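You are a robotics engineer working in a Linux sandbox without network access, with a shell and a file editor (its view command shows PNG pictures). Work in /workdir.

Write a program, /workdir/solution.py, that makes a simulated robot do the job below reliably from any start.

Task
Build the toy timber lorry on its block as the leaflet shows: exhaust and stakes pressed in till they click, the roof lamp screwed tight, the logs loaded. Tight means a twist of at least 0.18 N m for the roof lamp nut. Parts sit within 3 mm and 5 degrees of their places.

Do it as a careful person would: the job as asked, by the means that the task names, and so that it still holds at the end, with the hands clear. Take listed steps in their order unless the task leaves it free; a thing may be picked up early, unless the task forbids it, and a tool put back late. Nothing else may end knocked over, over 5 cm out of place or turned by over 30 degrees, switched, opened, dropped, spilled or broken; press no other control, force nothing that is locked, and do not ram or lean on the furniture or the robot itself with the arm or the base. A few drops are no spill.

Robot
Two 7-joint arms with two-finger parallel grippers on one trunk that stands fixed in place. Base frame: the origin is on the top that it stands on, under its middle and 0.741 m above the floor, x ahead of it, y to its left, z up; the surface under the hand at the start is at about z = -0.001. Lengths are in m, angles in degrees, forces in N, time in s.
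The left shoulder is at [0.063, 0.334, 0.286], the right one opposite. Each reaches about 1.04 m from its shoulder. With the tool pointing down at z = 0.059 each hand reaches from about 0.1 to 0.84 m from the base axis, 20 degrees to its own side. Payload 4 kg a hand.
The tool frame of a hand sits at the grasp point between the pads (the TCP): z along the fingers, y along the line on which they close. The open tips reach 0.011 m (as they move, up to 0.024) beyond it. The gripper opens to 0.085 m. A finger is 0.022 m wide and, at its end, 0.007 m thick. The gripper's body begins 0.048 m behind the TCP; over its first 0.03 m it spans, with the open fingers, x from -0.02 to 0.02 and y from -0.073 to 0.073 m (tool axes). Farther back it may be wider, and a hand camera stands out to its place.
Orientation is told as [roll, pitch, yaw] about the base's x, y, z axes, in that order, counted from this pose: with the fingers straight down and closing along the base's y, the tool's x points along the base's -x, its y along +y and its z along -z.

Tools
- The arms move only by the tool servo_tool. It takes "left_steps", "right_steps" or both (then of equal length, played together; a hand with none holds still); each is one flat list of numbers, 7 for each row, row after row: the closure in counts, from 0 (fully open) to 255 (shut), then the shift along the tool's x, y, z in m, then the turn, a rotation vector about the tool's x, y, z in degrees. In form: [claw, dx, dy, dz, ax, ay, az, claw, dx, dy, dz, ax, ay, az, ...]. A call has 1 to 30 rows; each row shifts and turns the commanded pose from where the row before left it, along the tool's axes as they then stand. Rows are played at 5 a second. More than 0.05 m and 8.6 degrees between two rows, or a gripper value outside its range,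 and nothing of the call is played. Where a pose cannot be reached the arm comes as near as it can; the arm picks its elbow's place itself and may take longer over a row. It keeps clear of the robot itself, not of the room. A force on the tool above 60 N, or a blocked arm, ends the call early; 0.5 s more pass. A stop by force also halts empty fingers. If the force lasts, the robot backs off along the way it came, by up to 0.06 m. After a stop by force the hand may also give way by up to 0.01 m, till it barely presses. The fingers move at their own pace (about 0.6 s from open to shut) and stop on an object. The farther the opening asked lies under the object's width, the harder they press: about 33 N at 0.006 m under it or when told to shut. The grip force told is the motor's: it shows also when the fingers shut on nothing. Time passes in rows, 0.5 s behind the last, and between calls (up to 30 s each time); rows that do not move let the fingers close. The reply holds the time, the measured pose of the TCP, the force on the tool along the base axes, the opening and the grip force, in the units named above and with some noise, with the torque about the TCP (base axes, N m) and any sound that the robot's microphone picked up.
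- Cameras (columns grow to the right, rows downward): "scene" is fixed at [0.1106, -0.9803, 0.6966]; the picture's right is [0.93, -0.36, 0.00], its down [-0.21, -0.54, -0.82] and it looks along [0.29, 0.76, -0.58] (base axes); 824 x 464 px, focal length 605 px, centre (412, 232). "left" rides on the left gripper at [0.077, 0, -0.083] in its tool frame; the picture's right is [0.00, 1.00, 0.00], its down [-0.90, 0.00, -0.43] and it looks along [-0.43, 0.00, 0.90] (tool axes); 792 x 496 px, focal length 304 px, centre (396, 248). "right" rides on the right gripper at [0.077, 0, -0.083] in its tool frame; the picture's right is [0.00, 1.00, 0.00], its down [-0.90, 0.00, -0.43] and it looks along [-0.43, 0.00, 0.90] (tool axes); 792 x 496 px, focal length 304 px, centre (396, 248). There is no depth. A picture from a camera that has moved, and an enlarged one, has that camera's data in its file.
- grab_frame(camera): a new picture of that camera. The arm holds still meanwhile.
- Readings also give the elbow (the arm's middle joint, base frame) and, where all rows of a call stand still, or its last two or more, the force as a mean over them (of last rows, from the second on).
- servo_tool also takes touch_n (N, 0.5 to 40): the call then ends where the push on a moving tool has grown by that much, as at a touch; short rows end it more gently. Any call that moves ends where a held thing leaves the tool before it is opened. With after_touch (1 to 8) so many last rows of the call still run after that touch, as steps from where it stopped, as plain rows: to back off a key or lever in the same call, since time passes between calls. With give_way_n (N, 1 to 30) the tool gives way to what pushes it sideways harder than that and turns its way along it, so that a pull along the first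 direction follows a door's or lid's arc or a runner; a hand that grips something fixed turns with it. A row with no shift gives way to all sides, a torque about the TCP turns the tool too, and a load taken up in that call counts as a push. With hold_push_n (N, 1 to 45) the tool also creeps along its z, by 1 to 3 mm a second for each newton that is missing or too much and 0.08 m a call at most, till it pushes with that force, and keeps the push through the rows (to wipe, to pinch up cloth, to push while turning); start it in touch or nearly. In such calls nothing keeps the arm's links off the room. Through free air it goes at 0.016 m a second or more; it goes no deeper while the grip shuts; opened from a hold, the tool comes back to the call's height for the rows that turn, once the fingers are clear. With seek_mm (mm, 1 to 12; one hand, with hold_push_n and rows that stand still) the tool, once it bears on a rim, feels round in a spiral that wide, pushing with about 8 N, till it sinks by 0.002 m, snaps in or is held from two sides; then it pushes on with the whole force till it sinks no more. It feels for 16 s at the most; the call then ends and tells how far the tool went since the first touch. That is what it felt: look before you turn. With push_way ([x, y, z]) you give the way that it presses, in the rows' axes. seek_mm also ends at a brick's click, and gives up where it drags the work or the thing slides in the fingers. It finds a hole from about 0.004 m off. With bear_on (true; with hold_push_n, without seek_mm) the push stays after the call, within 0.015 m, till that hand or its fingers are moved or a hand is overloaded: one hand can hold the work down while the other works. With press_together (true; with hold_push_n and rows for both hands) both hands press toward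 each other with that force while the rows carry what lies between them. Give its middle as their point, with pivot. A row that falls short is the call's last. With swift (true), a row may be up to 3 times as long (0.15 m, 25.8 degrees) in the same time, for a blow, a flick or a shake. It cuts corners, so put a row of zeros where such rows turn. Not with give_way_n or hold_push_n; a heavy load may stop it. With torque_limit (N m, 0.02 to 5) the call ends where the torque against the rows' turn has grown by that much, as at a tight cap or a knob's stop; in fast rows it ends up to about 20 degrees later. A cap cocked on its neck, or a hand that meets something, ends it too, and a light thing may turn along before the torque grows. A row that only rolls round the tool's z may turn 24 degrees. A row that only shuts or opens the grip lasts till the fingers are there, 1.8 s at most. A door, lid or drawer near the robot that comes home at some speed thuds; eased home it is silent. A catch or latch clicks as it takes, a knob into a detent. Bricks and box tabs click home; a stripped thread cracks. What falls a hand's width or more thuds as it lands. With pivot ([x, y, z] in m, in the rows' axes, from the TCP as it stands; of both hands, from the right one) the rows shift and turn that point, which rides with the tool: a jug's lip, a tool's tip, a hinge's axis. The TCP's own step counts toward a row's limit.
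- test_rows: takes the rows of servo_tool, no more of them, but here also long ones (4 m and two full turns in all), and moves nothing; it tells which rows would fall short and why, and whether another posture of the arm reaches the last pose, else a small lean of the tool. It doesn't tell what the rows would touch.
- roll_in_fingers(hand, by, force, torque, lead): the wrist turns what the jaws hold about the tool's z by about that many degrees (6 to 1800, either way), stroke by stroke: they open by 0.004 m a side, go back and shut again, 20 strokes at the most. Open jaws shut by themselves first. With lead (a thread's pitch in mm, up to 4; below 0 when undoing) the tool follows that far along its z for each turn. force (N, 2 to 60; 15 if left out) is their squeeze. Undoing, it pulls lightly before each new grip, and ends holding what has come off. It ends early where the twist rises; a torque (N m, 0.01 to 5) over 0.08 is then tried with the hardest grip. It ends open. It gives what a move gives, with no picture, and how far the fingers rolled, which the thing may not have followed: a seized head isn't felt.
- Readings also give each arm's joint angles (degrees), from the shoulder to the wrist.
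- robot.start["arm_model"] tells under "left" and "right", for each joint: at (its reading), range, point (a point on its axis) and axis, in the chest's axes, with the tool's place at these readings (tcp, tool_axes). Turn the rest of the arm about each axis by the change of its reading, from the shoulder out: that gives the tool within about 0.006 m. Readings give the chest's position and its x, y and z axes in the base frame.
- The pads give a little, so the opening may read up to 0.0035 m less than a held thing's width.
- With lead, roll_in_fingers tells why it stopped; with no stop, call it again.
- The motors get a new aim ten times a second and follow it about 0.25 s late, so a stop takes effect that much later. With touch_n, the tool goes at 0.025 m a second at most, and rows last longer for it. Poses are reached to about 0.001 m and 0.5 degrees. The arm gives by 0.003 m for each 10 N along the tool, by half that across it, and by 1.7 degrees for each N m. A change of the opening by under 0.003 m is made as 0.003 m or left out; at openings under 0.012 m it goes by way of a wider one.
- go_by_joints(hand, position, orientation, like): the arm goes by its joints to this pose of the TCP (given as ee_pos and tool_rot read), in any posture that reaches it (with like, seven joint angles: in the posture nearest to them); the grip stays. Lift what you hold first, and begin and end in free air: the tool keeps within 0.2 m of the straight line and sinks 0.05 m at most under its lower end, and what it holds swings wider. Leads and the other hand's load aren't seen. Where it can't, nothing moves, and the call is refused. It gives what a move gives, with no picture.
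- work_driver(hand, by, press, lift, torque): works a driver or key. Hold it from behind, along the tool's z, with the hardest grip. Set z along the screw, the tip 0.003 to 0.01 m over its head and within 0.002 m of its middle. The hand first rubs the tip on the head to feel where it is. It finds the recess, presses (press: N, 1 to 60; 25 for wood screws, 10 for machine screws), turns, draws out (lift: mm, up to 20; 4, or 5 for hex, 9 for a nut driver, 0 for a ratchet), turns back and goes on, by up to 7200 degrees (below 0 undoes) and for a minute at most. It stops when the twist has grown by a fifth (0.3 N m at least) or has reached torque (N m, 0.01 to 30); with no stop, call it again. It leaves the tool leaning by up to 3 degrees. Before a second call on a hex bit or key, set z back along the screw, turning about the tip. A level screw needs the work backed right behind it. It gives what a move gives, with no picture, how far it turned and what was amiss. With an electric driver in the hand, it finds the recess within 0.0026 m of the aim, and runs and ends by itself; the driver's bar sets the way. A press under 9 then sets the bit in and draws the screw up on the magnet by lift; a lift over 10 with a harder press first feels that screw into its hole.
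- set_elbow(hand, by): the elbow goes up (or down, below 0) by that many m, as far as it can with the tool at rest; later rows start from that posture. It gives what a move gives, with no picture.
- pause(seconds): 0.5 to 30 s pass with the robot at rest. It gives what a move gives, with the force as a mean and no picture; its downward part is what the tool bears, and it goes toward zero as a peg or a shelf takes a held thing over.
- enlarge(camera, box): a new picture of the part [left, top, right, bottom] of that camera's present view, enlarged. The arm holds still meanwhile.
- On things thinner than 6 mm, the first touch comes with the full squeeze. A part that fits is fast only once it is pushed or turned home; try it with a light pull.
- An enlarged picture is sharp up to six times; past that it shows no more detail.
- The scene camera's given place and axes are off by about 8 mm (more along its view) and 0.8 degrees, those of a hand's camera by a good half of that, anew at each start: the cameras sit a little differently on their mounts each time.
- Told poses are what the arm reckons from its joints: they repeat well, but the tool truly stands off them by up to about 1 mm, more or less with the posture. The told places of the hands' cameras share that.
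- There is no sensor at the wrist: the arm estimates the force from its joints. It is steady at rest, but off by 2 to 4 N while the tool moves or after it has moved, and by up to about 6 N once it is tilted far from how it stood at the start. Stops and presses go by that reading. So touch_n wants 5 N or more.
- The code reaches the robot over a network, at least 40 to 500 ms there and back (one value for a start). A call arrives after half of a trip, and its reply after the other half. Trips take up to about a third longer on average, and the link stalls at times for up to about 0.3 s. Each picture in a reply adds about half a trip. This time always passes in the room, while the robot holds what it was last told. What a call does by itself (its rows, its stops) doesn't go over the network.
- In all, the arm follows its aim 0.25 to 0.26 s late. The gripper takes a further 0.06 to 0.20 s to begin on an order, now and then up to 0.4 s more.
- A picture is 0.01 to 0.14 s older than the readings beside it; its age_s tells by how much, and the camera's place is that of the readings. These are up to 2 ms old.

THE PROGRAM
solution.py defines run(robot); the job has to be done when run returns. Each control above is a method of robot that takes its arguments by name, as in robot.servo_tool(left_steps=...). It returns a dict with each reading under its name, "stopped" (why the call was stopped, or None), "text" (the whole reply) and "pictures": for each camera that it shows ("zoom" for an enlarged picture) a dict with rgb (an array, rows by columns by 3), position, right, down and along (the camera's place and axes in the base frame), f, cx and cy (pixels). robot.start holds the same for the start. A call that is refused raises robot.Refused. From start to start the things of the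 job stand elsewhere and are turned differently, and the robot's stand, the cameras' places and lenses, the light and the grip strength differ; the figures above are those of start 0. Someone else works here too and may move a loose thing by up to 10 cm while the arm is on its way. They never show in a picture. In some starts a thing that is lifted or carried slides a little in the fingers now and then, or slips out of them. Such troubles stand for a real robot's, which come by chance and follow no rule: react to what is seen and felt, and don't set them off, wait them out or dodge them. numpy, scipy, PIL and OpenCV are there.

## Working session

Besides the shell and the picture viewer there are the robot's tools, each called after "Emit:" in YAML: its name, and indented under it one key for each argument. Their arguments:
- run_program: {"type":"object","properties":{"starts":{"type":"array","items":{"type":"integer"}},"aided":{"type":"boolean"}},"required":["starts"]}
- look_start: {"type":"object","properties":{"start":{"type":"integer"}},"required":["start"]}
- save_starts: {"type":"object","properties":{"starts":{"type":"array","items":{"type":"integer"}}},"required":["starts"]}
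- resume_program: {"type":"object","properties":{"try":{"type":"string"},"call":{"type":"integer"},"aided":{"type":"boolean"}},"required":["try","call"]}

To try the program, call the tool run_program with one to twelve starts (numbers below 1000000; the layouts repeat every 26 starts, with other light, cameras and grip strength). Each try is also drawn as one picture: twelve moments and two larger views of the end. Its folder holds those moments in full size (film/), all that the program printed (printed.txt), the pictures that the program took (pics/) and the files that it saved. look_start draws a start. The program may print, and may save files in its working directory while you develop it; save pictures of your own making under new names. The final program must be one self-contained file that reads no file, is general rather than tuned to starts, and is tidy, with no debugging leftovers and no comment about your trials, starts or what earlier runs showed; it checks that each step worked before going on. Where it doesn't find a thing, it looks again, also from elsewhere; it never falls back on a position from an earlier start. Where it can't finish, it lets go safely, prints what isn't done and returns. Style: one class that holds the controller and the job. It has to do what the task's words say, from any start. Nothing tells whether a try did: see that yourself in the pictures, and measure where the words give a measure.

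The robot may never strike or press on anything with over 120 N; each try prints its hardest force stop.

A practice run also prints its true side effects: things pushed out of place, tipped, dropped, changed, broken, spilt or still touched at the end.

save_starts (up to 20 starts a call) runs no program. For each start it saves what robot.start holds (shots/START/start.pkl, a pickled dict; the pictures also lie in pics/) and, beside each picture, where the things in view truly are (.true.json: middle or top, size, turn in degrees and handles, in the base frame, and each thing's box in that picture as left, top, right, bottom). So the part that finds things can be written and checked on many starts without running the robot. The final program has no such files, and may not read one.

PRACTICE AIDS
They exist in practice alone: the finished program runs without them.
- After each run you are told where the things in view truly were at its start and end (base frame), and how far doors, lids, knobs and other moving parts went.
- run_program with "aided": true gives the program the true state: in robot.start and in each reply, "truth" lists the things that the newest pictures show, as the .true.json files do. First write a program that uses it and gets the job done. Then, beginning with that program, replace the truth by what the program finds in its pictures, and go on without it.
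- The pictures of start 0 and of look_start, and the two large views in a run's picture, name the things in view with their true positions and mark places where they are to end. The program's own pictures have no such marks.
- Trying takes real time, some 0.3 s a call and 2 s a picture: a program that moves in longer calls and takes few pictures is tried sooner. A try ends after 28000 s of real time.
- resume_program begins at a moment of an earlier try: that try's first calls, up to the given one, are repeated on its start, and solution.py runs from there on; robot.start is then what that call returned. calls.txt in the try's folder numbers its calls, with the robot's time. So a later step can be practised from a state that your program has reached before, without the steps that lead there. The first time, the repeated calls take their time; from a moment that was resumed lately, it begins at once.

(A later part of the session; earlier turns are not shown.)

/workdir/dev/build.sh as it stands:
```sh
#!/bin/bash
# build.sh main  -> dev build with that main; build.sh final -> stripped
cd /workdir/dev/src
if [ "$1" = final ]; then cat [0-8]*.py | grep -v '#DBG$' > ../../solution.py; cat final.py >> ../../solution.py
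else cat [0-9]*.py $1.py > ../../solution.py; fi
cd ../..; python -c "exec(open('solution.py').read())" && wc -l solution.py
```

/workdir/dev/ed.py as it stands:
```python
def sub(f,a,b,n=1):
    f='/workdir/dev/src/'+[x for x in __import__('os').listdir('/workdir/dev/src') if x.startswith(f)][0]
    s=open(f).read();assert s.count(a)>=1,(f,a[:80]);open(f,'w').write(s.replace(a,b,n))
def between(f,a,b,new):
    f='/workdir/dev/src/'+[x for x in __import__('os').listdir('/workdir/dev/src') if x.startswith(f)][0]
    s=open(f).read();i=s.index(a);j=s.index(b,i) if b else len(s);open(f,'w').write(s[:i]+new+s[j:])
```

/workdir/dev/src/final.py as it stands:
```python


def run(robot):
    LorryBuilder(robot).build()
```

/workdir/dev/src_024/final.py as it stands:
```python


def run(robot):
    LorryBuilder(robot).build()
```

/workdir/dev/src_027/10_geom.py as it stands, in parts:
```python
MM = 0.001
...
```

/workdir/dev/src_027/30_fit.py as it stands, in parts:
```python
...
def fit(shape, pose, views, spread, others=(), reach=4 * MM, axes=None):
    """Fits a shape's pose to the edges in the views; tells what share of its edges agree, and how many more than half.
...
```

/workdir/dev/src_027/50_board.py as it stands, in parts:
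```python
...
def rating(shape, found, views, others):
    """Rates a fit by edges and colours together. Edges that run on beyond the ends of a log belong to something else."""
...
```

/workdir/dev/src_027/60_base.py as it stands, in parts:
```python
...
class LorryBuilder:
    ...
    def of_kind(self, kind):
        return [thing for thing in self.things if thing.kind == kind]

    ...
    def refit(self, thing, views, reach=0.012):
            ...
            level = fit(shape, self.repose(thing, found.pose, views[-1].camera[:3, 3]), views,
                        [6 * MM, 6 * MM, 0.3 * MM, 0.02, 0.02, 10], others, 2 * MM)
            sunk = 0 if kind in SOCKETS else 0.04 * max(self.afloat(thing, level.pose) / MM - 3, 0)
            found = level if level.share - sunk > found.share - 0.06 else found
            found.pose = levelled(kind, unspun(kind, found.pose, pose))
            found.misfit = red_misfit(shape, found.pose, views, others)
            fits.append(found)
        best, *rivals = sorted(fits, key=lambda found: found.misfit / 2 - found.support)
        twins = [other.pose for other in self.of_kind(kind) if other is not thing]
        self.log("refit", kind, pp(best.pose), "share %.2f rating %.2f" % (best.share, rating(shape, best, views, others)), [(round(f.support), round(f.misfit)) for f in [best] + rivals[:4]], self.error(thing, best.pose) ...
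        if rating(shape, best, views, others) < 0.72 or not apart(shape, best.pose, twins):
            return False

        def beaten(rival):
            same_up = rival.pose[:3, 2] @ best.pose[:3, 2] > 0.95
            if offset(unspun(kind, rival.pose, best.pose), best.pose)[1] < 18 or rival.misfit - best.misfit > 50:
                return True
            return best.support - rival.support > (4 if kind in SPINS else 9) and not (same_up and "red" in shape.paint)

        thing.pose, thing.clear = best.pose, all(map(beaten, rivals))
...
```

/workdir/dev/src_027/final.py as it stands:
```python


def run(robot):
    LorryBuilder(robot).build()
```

```bash
cd /workdir/dev; cat src/30_fit.py src/40_arm.py
```

```text
# ---------------------------------------------------------------- fitting shapes to pictures

def camera_of(picture):
    return pose_of(Rotation.from_matrix(np.c_[picture["right"], picture["down"], picture["along"]]).as_matrix(),
                   picture["position"])


def make_view(picture, camera, covers=()):
    """A picture with its camera's pose, its gradients and the (shape, pose) pairs that cover part of it."""
    rgb = np.asarray(picture["rgb"], np.float32)
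    soft = cv2.GaussianBlur(rgb, (0, 0), 0.8)
    level = cv2.GaussianBlur(rgb, (0, 0), 2.5).mean(axis=2) + 40
    slopes = [cv2.Sobel(soft, cv2.CV_32F, dx, 1 - dx, scale=1 / 8) for dx in (1, 0)]
    grain = 1.5 * np.median(np.linalg.norm(slopes[0][::3, ::3], axis=2) / level[::3, ::3])
    return SimpleNamespace(rgb=soft, slopes=slopes, level=level, grain=max(grain, 0.003), camera=camera,
                           f=float(picture["f"]), middle=np.array([picture["cx"], picture["cy"]], float) - 0.5,
                           limit=np.array(rgb.shape[1::-1]) - 1, covers=list(covers), gaps=None)


def project(view, points):
    """Pixels and depths of points."""
    local = (points - view.camera[:3, 3]) @ view.camera[:3, :3]
    depth = np.maximum(local[..., 2], 1e-4)
    return local[..., :2] / depth[..., None] * view.f + view.middle, depth


def rays_through(view, pixels):
    flat = (np.asarray(pixels, float) - view.middle) / view.f
    return np.concatenate([flat, np.ones_like(flat[..., :1])], axis=-1) @ view.camera[:3, :3].T


def on_level(view, pixels, height):
    """The points at a given height that the pixels show."""
    rays = rays_through(view, pixels)
    return view.camera[:3, 3] + rays * ((height - view.camera[2, 3]) / np.minimum(rays[..., 2:], -1e-3))


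def sample(image, pixels):
    pixels = pixels.astype(np.float32)
    return cv2.remap(image, pixels[..., 0], pixels[..., 1], cv2.INTER_LINEAR, borderMode=cv2.BORDER_CONSTANT)


def colours_at(view, points):
    column, row = np.clip(np.round(project(view, points)[0]), 0, view.limit).astype(int).T
    return view.rgb[row, column].swapaxes(0, -2)


def in_sight(view, points, others=()):
    """Which points lie in the picture and behind nothing that is known."""
    pixels, depth = project(view, points)
    seen = (depth > 0.02) & (pixels > 2).all(axis=1) & (pixels < view.limit - 2).all(axis=1)
    eye = view.camera[:3, 3]
    for shape, pose in view.covers + list(others):
        index = np.flatnonzero(seen)
        rays = points[index] - eye
        centre = apply(pose, shape.centre) - eye
        close = np.linalg.norm(np.cross(unit(rays), centre), axis=1) < shape.size
        if close.any():
            hit = cast(shape, apply(inverse(pose), eye), rays[close] @ pose[:3, :3], -0.1 * MM)[0]
            seen[index[close][hit < 1]] = False
    return seen


def edge_samples(view, shape, pose, others=(), most=500):
    """The visible edge samples of a shape: own points, pixels, normals in the picture and metres per pixel."""
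    own, along = outline(shape, apply(inverse(pose), view.camera[:3, 3]), 4 * most)
    keep = np.flatnonzero(in_sight(view, apply(pose, own), others))
    keep = keep[evenly(len(keep), most)]
    own, along = own[keep], along[keep]
    pixels, depth = project(view, apply(pose, own))
    tangent = project(view, apply(pose, own + along * 0.1 * MM))[0] - pixels
    keep = np.linalg.norm(tangent, axis=1) * depth / view.f > 0.025 * MM
    return own[keep], pixels[keep], unit(tangent[keep])[:, ::-1] * (1, -1), depth[keep] / view.f


def edges_across(view, pixels, normals, span):
    """The picture's edges along each normal: their offsets in pixels and their strengths from 0 to 1."""
    steps = np.arange(-span - 1, span + 2)
    tangents = normals[:, ::-1] * (1, -1)
    grid = pixels[:, None] + steps[:, None] * normals[:, None]
    gx, gy = (sum(sample(slope, grid + side * tangents[:, None]) for side in (-2, 0, 2)) / 3 for slope in view.slopes)
    nx, ny = normals.T[:, :, None, None].astype(np.float32)
    across, aside = np.linalg.norm(gx * nx + gy * ny, axis=2), np.linalg.norm(gx * ny - gy * nx, axis=2)
    before, here, after = across[:, :-2], across[:, 1:-1], across[:, 2:]
    contrast = np.maximum(across - 1.5 * aside, 0)[:, 1:-1] / (sample(view.level, grid)[:, 1:-1] + 1e-3)
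    contrast = np.maximum(contrast - view.grain, 0)
    strength = contrast / (contrast + 0.02) * ((here > before) & (here >= after))
    places = steps[1:-1] + np.clip((after - before) / (2 * (2 * here - before - after) + 1e-6), -0.5, 0.5)
    best = np.argsort(-strength, axis=1)[:, :5]
    return np.take_along_axis(places, best, axis=1), np.take_along_axis(strength, best, axis=1)


def pull_of_edges(view, found, pose, blur):
    """How the picture's edges pull on the samples: points, directions, distances, weights and agreement."""
    own, pixels, normals, scale, offsets, strengths = found
    points = apply(pose, own)
    now, depth = project(view, points)
    gaps = (offsets - ((now - pixels) * normals).sum(axis=1, keepdims=True)) * scale[:, None]
    width = np.maximum(blur, 0.8 * scale)
    votes = strengths * np.exp(-0.5 * (gaps / width[:, None]) ** 2)
    total = votes.sum(axis=1)
    gap = (votes ** 2 * gaps).sum(axis=1) / ((votes ** 2).sum(axis=1) + 1e-12)
    way = np.c_[normals, -(normals * (now - view.middle)).sum(axis=1) / view.f] @ view.camera[:3, :3].T
    return points, way, gap, total / (total + 0.3) / width ** 2, votes.max(axis=1)


def gather_edges(view, shape, pose, reach, others=()):
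    own, pixels, normals, scale = edge_samples(view, shape, pose, others)
    if len(own) < 4:
        return None
    span = int(np.clip(reach / np.median(scale), 3, 70))
    return (own, pixels, normals, scale) + edges_across(view, pixels, normals, span)


def fit(shape, pose, views, spread, others=(), reach=4 * MM, axes=None):
    """Fits a shape's pose to the edges in the views; tells what share of its edges agree, and how many more than half.

    spread is how far the pose may change: three shifts (m) and three turns (degrees) in the given axes.
    A log is also tried slid along itself, since its end shows two like edges close together.
    """
    slides = (0, -3 * MM, 3 * MM) if shape is SHAPES["log"] else (0,)
    return max((fit_from(shape, pose @ shift(slide), views, spread, others, reach, axes) for slide in slides),
               key=lambda found: found.support)


def fit_from(shape, anchor, views, spread, others, reach, axes):
    pose = anchor
    basis = np.kron(np.eye(2), np.eye(3) if axes is None else axes[:3, :3])
    prior = basis @ np.diag(np.r_[spread[:3], np.radians(spread[3:])] ** -2.0) @ basis.T
    size = 6 + 3 * len(views)
    slack = np.zeros((len(views), 3))
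    slack_prior = np.repeat([(0.5 * MM) ** -2] * (len(views) - 1) + [(0.05 * MM) ** -2], 3)
    agreement = [np.zeros(1)]
    while reach > 0.45 * MM:
        found = [gather_edges(view, shape, shift(*s) @ pose, reach, others) for view, s in zip(views, slack)]
        for blur in reach * np.array([0.5, 0.4, 0.3, 0.25]):
            matrix, vector, agreement = np.zeros((size, size)), np.zeros(size), [np.zeros(1)]
            matrix[:6, :6], vector[:6] = prior, -prior @ difference(pose, anchor)
            matrix[6:, 6:], vector[6:] = np.diag(slack_prior), -slack_prior * slack.ravel()
            for i, view in enumerate(views):
                if found[i] is not None:
                    points, way, gap, weight, votes = pull_of_edges(view, found[i], shift(*slack[i]) @ pose, blur)
                    rows = np.zeros((len(gap), size))
                    rows[:, :3] = rows[:, 6 + 3 * i:9 + 3 * i] = way
                    rows[:, 3:6] = np.cross(points - pose[:3, 3], way)
                    matrix += rows.T @ (rows * weight[:, None])
                    vector += rows.T @ (weight * gap)
                    agreement.append(pull_of_edges(view, found[i], shift(*slack[i]) @ pose, 0.3 * MM)[4])
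            step = np.linalg.solve(matrix, vector)
            pose, slack = nudged(pose, step[:6]), slack + step[6:].reshape(-1, 3)
        reach /= 2
    agreement = np.minimum(2 * np.concatenate(agreement), 1)
    return SimpleNamespace(pose=pose, share=agreement.sum() / max(len(agreement), 20), support=(agreement - 0.5).sum())


def edge_gaps(view):
    """For each of eight directions of the normal, every pixel's distance to the nearest edge of that direction."""
    if view.gaps is None:
        gx, gy = view.slopes
        xx, xy, yy = (cv2.GaussianBlur((a * b).sum(axis=2), (0, 0), 0.7) for a, b in ((gx, gx), (gx, gy), (gy, gy)))
        way = np.arctan2(2 * xy, xx - yy) / 2
        contrast = np.sqrt(np.hypot(xx - yy, 2 * xy)) / view.level * 1e4
        least = (view.grain + 0.006) * 1e4
        edges = cv2.Canny((contrast * np.cos(way)).astype(np.int16), (contrast * np.sin(way)).astype(np.int16),
                          least, 2 * least, L2gradient=True) > 0
        aligned = [edges & (np.abs(np.cos(way - k * np.pi / 8)) > 0.94) for k in range(8)]
        view.gaps = np.stack([cv2.distanceTransform(np.uint8(~a), cv2.DIST_L2, 3).clip(0, 60) for a in aligned])
        view.gaps = np.uint8(view.gaps * 4)
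    return view.gaps


def match(shape, pose, shifts, views, slack, others=(), most=80):
    """For each shift of the pose, the share of the shape's edges that lie within the slack of an edge in the views."""
    total, count = np.zeros(len(shifts)), 0
    for view in views:
        own, _, normals, scale = edge_samples(view, shape, pose, others, most)
        way = np.round(np.arctan2(normals[:, 1], normals[:, 0]) * 8 / np.pi).astype(int) % 8
        pixels = np.clip(np.round(project(view, apply(pose, own) + shifts[:, None])[0]), 0, view.limit).astype(int)
        gaps = edge_gaps(view)[way, pixels[..., 1], pixels[..., 0]] * (scale / 4)
        total, count = total + np.maximum(1 - (gaps / (slack + scale)) ** 2, 0).sum(axis=1), count + len(own)
    return total / max(count, most / 4)


# ---------------------------------------------------------------- the arms' geometry

DOWN = np.diag([-1.0, 1.0, -1.0, 1.0])
JOINT_LIMITS = np.array([168, 120, 170, 141, 160, 111, 169])


def tool_pose(place, yaw=0.0, pitch=0.0, roll=0.0):
    """The tool's pose from its place and the angles that the robot tells."""
    return pose_of(Rotation.from_euler("xyz", (roll, pitch, yaw), degrees=True).as_matrix(), place) @ DOWN


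def aloft(tool):
    """The tool pose raised, where need be, to a height that clears the work and the leaflet."""
    return raised(tool, max(0.34 - tool[2, 3], 0))


def backed(tool, by):
    """The tool drawn back as nearly upward as it can go without sweeping the pads across what lies between them."""
    return shift(*by * unit(Z - tool[:3, 1] * tool[2, 1])) @ tool


def make_arm(model, chest):
    """The arm's joint axes, joint points and tool pose with all joints at zero."""
    axes, points = unit(np.array(model["axis"], float)), np.array(model["point"], float) + chest
    tool = pose_of(Rotation.from_matrix(np.array(model["tool_axes"]).T).as_matrix(), np.add(model["tcp"], chest))
    for i, angle in enumerate(model["at"]):
        back = shift(*points[i]) @ turn(axes[i], -angle) @ shift(*-points[i])
        axes[i:], points[i:], tool = axes[i:] @ back[:3, :3].T, apply(back, points[i:]), back @ tool
    return SimpleNamespace(axes=axes, points=points, tool=tool)


def forward(arm, joints):
    """The tool's pose at these joint angles."""
    pose = np.eye(4)
    for axis, point, angle in zip(arm.axes, arm.points, joints):
        pose = pose @ shift(*point) @ turn(axis, angle) @ shift(*-point)
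    return pose @ arm.tool


def elbow_and_wrist(arm, tool):
    """Where the raised elbow and the wrist are for a tool pose."""
    shoulder = np.r_[arm.points[0, :2], arm.points[1, 2]]
    upper, fore = np.diff(arm.points[[1, 3, 5], 2])
    wrist = apply(tool, Z * (arm.points[5, 2] - arm.tool[2, 3]))
    way, apart = unit(wrist - shoulder), np.linalg.norm(wrist - shoulder)
    along = (apart ** 2 + upper ** 2 - fore ** 2) / (2 * apart)
    return shoulder + way * along + unit(Z - way * way[2]) * np.sqrt(max(upper ** 2 - along ** 2, 0)), wrist


def posture(arm, tools):
    """Joint angles, with the elbow up, for tool poses, and the margin in degrees to the joints' ends and the robot's posts."""
    tools = np.asarray(tools)
    shoulder, elbow, wrist = arm.points[[1, 3, 5]]
    upper, fore, aside = elbow[2] - shoulder[2], wrist[2] - elbow[2], wrist[1] - arm.points[0, 1]
    sense = np.sign(arm.axes.sum(axis=1))
    to_wrist = tools[..., :3, 3] - tools[..., :3, 2] * (arm.tool[2, 3] - wrist[2]) - (*arm.points[0, :2], shoulder[2])
    out = np.sqrt(np.maximum((to_wrist[..., :2] ** 2).sum(axis=-1) - aside ** 2, 1e-6))
    swing = np.arctan2(to_wrist[..., 1], to_wrist[..., 0]) - np.arctan2(aside, out)
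    cosine = (out ** 2 + to_wrist[..., 2] ** 2 - upper ** 2 - fore ** 2) / (2 * upper * fore)
    bend = np.arccos(np.clip(cosine, -1, 1))
    lean = np.arctan2(out, to_wrist[..., 2]) - np.arctan2(fore * np.sin(bend), upper + fore * np.cos(bend))
    forearm = Rotation.from_euler("ZY", np.stack([swing, lean + bend], axis=-1).reshape(-1, 2)).as_matrix()
    rest = forearm.reshape(tools[..., :3, :3].shape).swapaxes(-1, -2) @ tools[..., :3, :3] @ arm.tool[:3, :3].T
    joints = np.degrees(np.stack([swing, lean, 0 * lean, bend, np.arctan2(rest[..., 1, 2], rest[..., 0, 2]),
                                  np.arccos(np.clip(rest[..., 2, 2], -1, 1)),
                                  np.arctan2(rest[..., 2, 1], -rest[..., 2, 0])], axis=-1)) * sense
    margin = (JOINT_LIMITS - np.abs(joints)).min(axis=-1)
    for post, radius in ((MAST, 0.1), (arm.points[0, :2] * (1, -1), 0.125)):
        to_post, stretch = post - arm.points[0, :2], to_wrist[..., :2]
        nearest = stretch * np.clip(stretch @ to_post / (stretch ** 2).sum(axis=-1), 0, 1)[..., None]
        margin = np.minimum(margin, (np.linalg.norm(nearest - to_post, axis=-1) - radius) / (4 * MM))
    return joints, np.minimum(margin, np.minimum(np.degrees(bend) - 18, np.abs(joints[..., 5]) - 14))


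def strain(joints, margin):
    """A cost for postures near the joints' ends or folded up over the shoulder."""
    return np.maximum(25 - margin, 0) / 12 + np.maximum(5 - joints[..., 1], 0) / 15
```

```bash
cd /workdir/dev; cat src/50_board.py
```

```text
# ---------------------------------------------------------------- finding things in pictures

def locate_board(views):
    """The rough pose of the green board, whichever way round, and how well the views bear it out."""
    cell = 0.01
    ground = grid(np.arange(-0.2, 1.2, cell), np.arange(-0.9, 0.9, cell), [0.01])
    green, seen = np.zeros((2, len(ground)), np.float32)
    for view in views:
        visible = in_sight(view, ground)
        dark_green = np.log(colours_at(view, ground[visible]) + 3) @ (-1, 1.15, -0.3) + 0.725
        green[visible] += np.clip(dark_green / 0.08, -1, 1)
        seen[visible] += 1
    evidence = (green / np.maximum(seen, 1)).reshape(140, -1)
    around = grid(*[np.arange(-50, 51) * cell] * 2, [0])
    best = (-np.inf, None)
    for yaw in range(-180, 0, 3):
        beyond = (np.abs(apply(turn(Z, -yaw), around)[:, :2]) - BOARD_SIZE / 2).max(axis=1)
        kernel = np.select([beyond < -0.05, beyond < 0, beyond < 0.05], [0.25, 1, -1]).reshape(101, 101)
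        scores = cv2.filter2D(evidence, -1, kernel / kernel[kernel > 0].sum(), borderType=cv2.BORDER_CONSTANT).ravel()
        scores[ground[:, 0] < 0.15] = -1
        if scores.max() > best[0]:
            best = (scores.max(), shift(*ground[scores.argmax()]) @ turn(Z, yaw))
    return best[::-1]


def best_match(shape, poses, shifts, views, slack, others=(), most=80):
    """The best of the poses, each tried with every shift, and its score."""
    scores = np.array([match(shape, pose, shifts, views, slack, others, most) for pose in poses])
    i, j = np.unravel_index(scores.argmax(), scores.shape)
    return shift(*shifts[j]) @ poses[i], scores[i, j]


def square(reach, step, heights=(0,)):
    """Level shifts up to the reach, at each of the heights."""
    ticks = np.arange(-round(reach / step), round(reach / step) + 1) * step
    return grid(ticks, ticks, heights)


def fit_board(rough, views):
    fits = []
    for way in (0, 180):
        poses = [rough @ turn(Z, way + angle) for angle in range(-3, 4)]
        start = best_match(BOARD, poses, square(0.03, 5 * MM, (-0.01, 0, 0.01)), views, 5 * MM)[0]
        fits.append(fit(BOARD, start, views, [0.02, 0.02, 0.01, 0.01, 0.01, 2], reach=8 * MM))
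    return max(fits, key=lambda found: found.share)


def fit_leaflet(board, views):
    """The leaflet leans back behind the board."""
    poses = [board @ shift(0, 0.21, -7 * MM) @ turn(Z, angle) @ turn(X, 60.4) for angle in range(-16, 17, 2)]
    start = best_match(LEAFLET, poses, square(0.09, 6 * MM), views, 5 * MM, most=120)[0]
    return fit(LEAFLET, start, views, [0.02, 0.02, 2 * MM, 1, 0.01, 3], reach=8 * MM, axes=board)


def hues_at(view, points):
    return np.log(colours_at(view, points) + 3) @ HUES


def note_backdrop(view, board, others):
    """Notes in the view the hues of the board's green and of the table."""
    spots = square(0.6, 0.012)
    beyond = (np.abs(spots[:, :2]) - BOARD_SIZE / 2).max(axis=1)
    spots = apply(board, spots)
    seen = in_sight(view, spots, others)
    mat, table = (hues_at(view, spots[seen & part]) for part in (beyond < -0.01, (beyond > 0.02) & (beyond < 0.2)))
    usual = np.array([0.6, 0.27, 0.15])
    view.table = np.median(table, axis=0) if len(table) > 30 else None
    if len(mat) > 30:
        view.mat = np.median(mat[mat[:, 1] <= np.percentile(mat[:, 1], 40)], axis=0)
    else:
        view.mat = (np.median(np.log(view.rgb[::8, ::8] + 3), axis=(0, 1)) @ HUES if view.table is None else view.table) - usual
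    view.table = view.mat + usual if view.table is None else view.table


def likeness(view, points, paints):
    """How likely it is, by the colour alone, that the view shows one of the paints at the points."""
    hues = hues_at(view, points) - view.mat
    classes = dict(PAINTS, mat=((0, 0, 0), (0.3, 0.04, 0.05)), table=(view.table - view.mat, (0.15, 0.04, 0.06)))
    density = {name: (1 + (((hues - mean) / spread) ** 2).sum(axis=1) / 6) ** -4.5 / np.prod(spread)
               for name, (mean, spread) in classes.items()}
    own = sum(density[name] for name in paints if name in density)
    return own / (own + density["mat"] + density["table"] + 0.3 * sum(density.values()) - 0.3 * own + 0.3)


def resting(shape, face):
    """The shape's pose when it lies on that face, with its heart over the origin."""
    x, y, _ = apply(face, shape.heart)
    return shift(-x, -y, -apply(face, shape.box)[:, 2].min()) @ face


def footprint(shape, pose, cell):
    """The cells that the shape covers as seen from above."""
    spots = square(shape.size * 1.3 + 0.02, cell)
    return np.uint8(np.isfinite(top_of([(shape, pose)], spots))).reshape(round(len(spots) ** 0.5), -1)


def edge_field(image):
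    """Two planes that tell the doubled direction of the image's edges, each edge with a strength near 1."""
    gx, gy = (cv2.Sobel(np.float32(image), cv2.CV_32F, dx, 1 - dx, scale=1 / 8).reshape(*image.shape[:2], -1) for dx in (1, 0))
    field = ((gx + 1j * gy) ** 2).sum(axis=2)
    field /= np.abs(field) + 0.04 ** 2
    return np.stack([field.real, field.imag])


def correlate(image, kernel):
    return cv2.filter2D(image, -1, np.float32(kernel), borderType=cv2.BORDER_CONSTANT)


def perches(shape, pose, spots, spot):
    """How a part at a spot may lie: level and, where the ground has a step, leaning on that."""
    near = spots[np.linalg.norm(spots[..., :2] - spot[:2], axis=2) < 0.8 * shape.size + 5 * MM]
    low, step = near[:, 2].min(), np.ptp(near[:, 2])
    if not 5 * MM < step < 0.016:
        return [shift(*spot)]
    uphill = unit((near[:, 2] - near[:, 2].mean()) @ (near - spot) * (1, 1, 0))
    lean = np.degrees(np.arctan2(step, 0.75 * np.ptp(apply(pose, shape.box) @ uphill)))
    height = apply(pose, shape.heart)[2]
    return [shift(*spot), shift(*spot[:2], low + 0.65 * step + height) @ turn(np.cross(uphill, Z), lean) @ shift(z=-height)]


def propose(kind, face, views, spots, others, most):
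    """Rough poses at which the colours and edges in the views suggest a part that lies on this face."""
    shape, rest, size = SHAPES[kind], resting(SHAPES[kind], face), spots.shape[:2]
    points = spots.reshape(-1, 3) + apply(rest, shape.heart) * Z
    paints = {"wheel set": ["tyre", "cream"], "cab": ["red", "cream"]}.get(kind, shape.paint[:1])
    clues, count = np.zeros((3, len(points)), np.float32), np.zeros(len(points), np.float32)
    for view in views:
        seen = in_sight(view, points, others)
        clues[0, seen] += likeness(view, points[seen], paints)
        clues[1:, seen] += edge_field(np.log(colours_at(view, points) + 3).reshape(*size, 3)).reshape(2, -1)[:, seen]
        count[seen] += 1
    chances, *edges = (clues / np.maximum(count, 1)).reshape(3, *size)
    cell = np.linalg.norm(spots[0, 1, :2] - spots[0, 0, :2])
    upright = kind in SPINS and abs(face[2, :3] @ SPINS[kind]) > 0.9
    yaws, scores = [0] if upright else np.arange(0, 180, 4 if shape.size > 0.1 else 6 if shape.size > 0.05 else 15), []
    for yaw in yaws:
        inside = footprint(shape, turn(Z, yaw) @ rest, cell)
        rim, border = cv2.dilate(inside, np.ones((9, 9))) - cv2.dilate(inside, np.ones((3, 3))), edge_field(inside)
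        scores.append(np.maximum(correlate(chances, inside / inside.sum() - 0.8 * rim / rim.sum()), 0)
                      + 0.5 * sum(map(correlate, edges, border / np.hypot(*border).sum())))
    scores = np.array(scores)
    best, found = scores.max(axis=0), []
    while len(found) < most and best.max() > 0.1:
        i, j = np.unravel_index(best.argmax(), best.shape)
        yaw = yaws[scores[:, i, j].argmax()]
        found.append((best[i, j], perches(shape, turn(Z, yaw) @ rest, spots, spots[i, j]), yaw, rest))
        best[np.linalg.norm(spots[..., :2] - spots[i, j, :2], axis=2) < np.clip(0.6 * shape.size, 0.02, 0.04)] = 0
    return found


def painted(view, shape, pose, others, ticks, grow):
    """Points on the shape that the view shows, their paints, and the area that each stands for."""
    eye, (pixels, depths) = view.camera[:3, 3], project(view, apply(pose, shape.box))
    rays = rays_through(view, grid(*np.linspace(pixels.min(axis=0), pixels.max(axis=0), ticks).T))
    depth, solid = cast(shape, apply(inverse(pose), eye), rays @ pose[:3, :3], grow)
    points, paints = eye + rays[depth < 9] * depth[depth < 9, None], shape.paint[solid[depth < 9]]
    seen = in_sight(view, points, others)
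    return points[seen], paints[seen], np.ptp(pixels, axis=0).prod() * (depths.mean() / view.f / ticks) ** 2


def colouring(shape, pose, views, others):
    """How well the colours in the views suit the shape at this pose, from 0 to 1."""
    chances = [np.zeros(1)]
    for view in views:
        points, paints, _ = painted(view, shape, pose, others, 24, -0.5 * MM)
        chances += [likeness(view, points[paints == paint], [paint]) for paint in PAINTS if paint in paints]
    return np.concatenate(chances).mean()


def rating(shape, found, views, others):
    """Rates a fit by edges and colours together. Edges that run on beyond the ends of a log belong to something else."""
    value = found.share + 0.5 * min(colouring(shape, found.pose, views, others), 0.5)
    if shape is SHAPES["log"]:
        here, *slid = match(shape, found.pose, np.outer((0, -0.025, 0.025), found.pose[:3, 0]), views, 0.5 * MM, others)
        value -= 3 * max(np.mean(slid) / (here + 1e-6) - 0.77, 0)
    return value


def red_misfit(shape, pose, views, others):
    """The area in square mm over which the views show plain red where the shape has none, or not even a pale red where it has."""
    misfit = 0.0
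    for view in views if "red" in shape.paint else []:
        points, paints, area = painted(view, shape, pose, others, 48, 0.0)
        redness = hues_at(view, points)[:, 1] - view.mat[1]
        misfit += np.where(np.isin(paints, ("red", "hole")), redness < 0.27, redness > 0.45).sum() * area / MM ** 2
    return misfit


def showing(views, shape, pose, most=3):
    """The views that show the shape best."""
    shown = [(in_sight(view, apply(pose, shape.box)).mean() * (1 + 0.2 * view.f / project(view, pose[:3, 3])[1] * MM), i)
             for i, view in enumerate(views)]
    return [views[i] for share, i in sorted(shown, reverse=True)[:most] if share > 0.3]


def examine(kind, proposal, views, others):
    """Fits a proposal to the edges, each way round, and rates it by edges and colours together."""
    shape, (_, places, yaw, rest) = SHAPES[kind], proposal
    views = showing(views, shape, places[0] @ turn(Z, yaw) @ rest)
    if not views:
        return None
    sides = np.ptp(apply(rest, shape.box)[:, :2], axis=0)
    upright = kind in SPINS and abs(rest[2, :3] @ SPINS[kind]) > 0.9
    ways = [0] if upright or kind in LOOSE_FITS else range(0, 360, 90 if sides.max() < 1.4 * sides.min() else 180)
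    turns = [0] if upright else np.arange(-3, 4) * (2 if shape.size > 0.1 else 4 if shape.size > 0.05 else 10)
    shifts = square(np.clip(0.33 * shape.size, 9 * MM, 0.024), 2.5 * MM)
    starts = [best_match(shape, [place @ turn(Z, yaw + way + angle) @ rest for angle in turns], shifts, views, 3 * MM, others)
              for way in ways for place in places]
    if max(score for _, score in starts) < 0.4:
        return None
    fits = [fit(shape, pose, views, [6 * MM, 6 * MM, 3 * MM, 8, 8, 10], others) for pose, score in starts
            if score > max(score for _, score in starts) - 0.12]
    best = max(fits, key=lambda found: found.support)
    best.rating = rating(shape, best, views, others)
    return best


def apart(shape, pose, poses):
    """Whether a part at the pose leaves room for its like at the other poses."""
    core = np.r_[[shape.heart], shape.bulges[:, :3]]
    return all(np.linalg.norm(points[0] - shape.heart) > 0.011 and (distance(shape, points) < 0).mean() < 0.2
               for points in (apply(inverse(other) @ pose, core) for other in poses))


def detect(kind, count, views, spots, others, taken=(), hints=()):
    """Up to so many parts of a kind, at the hinted poses or over a grid of spots, apart from the poses already taken."""
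    shape, found = SHAPES[kind], []
    for pose in hints:
        one = fit(shape, pose, showing(views, shape, pose) or views[:1], [3 * MM, 3 * MM, 0.3 * MM, 0.3, 0.3, 1], others)
        one.rating, one.hint = rating(shape, one, views, others), 1
        if one.rating > 0.9 and apart(shape, one.pose, taken) and len(found) < count:
            found.append(one)
    if len(found) == count:
        return found
    for faces, sure in ((RESTS[kind][:1], 1.0), (RESTS[kind][1:], 1.05)):
        proposals = [(face, proposal) for face in faces
                     for proposal in propose(kind, FACES[face], views, spots, others, count + len(taken) + 11)]
        proposals = sorted(proposals, key=lambda pair: -pair[1][0])[:count + len(taken) + max(11, 3 * len(faces))]
        for rank, (face, proposal) in enumerate(proposals):
            if sum(one.rating > sure for one in found) >= count and (
                    rank > count + 2 or proposal[0] < 0.7 * min(one.hint for one in found)):
                break
            one = examine(kind, proposal, views, others)
            if one and apart(shape, one.pose, taken):
                one.rating, one.hint = one.rating - (0.15 if shape.size > 0.1 else 0.03) * (face > 0), proposal[0]
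                ranked, found = sorted(found + [one], key=lambda other: -other.rating), []
                for other in ranked:
                    if len(found) < count and apart(shape, other.pose, [kept.pose for kept in found]):
                        found.append(other)
        if sum(one.rating > 1.0 for one in found) >= count and kind != "nut":
            break
    return [one for one in found if one.rating > 0.72]
```

```bash
cd /workdir/dev; PYTHONPATH=. python - <<'E'
from ed import *
sub('60','''        twins = [other.pose for other in self.of_kind(kind) if other is not thing]
''','''        twins = [other.pose for other in self.of_kind(kind) if other is not thing]
        newest = fit(shape, best.pose, views[-1:], [MM] * 3 + [1] * 3, others, 2 * MM)
        gone = newest.share < 0.3 and newest.support < -10
''')
sub('60','''"share %.2f rating %.2f" % (best.share, rating(shape, best, views, others))''','''"share %.2f new %.2f rating %.2f" % (best.share, newest.share, rating(shape, best, views, others))''')
sub('60','''        if rating(shape, best, views, others) < 0.72 or not apart''','''        if gone or rating(shape, best, views, others) < 0.72 or not apart''')
E
./build.sh main
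```

```text
2115 solution.py
```

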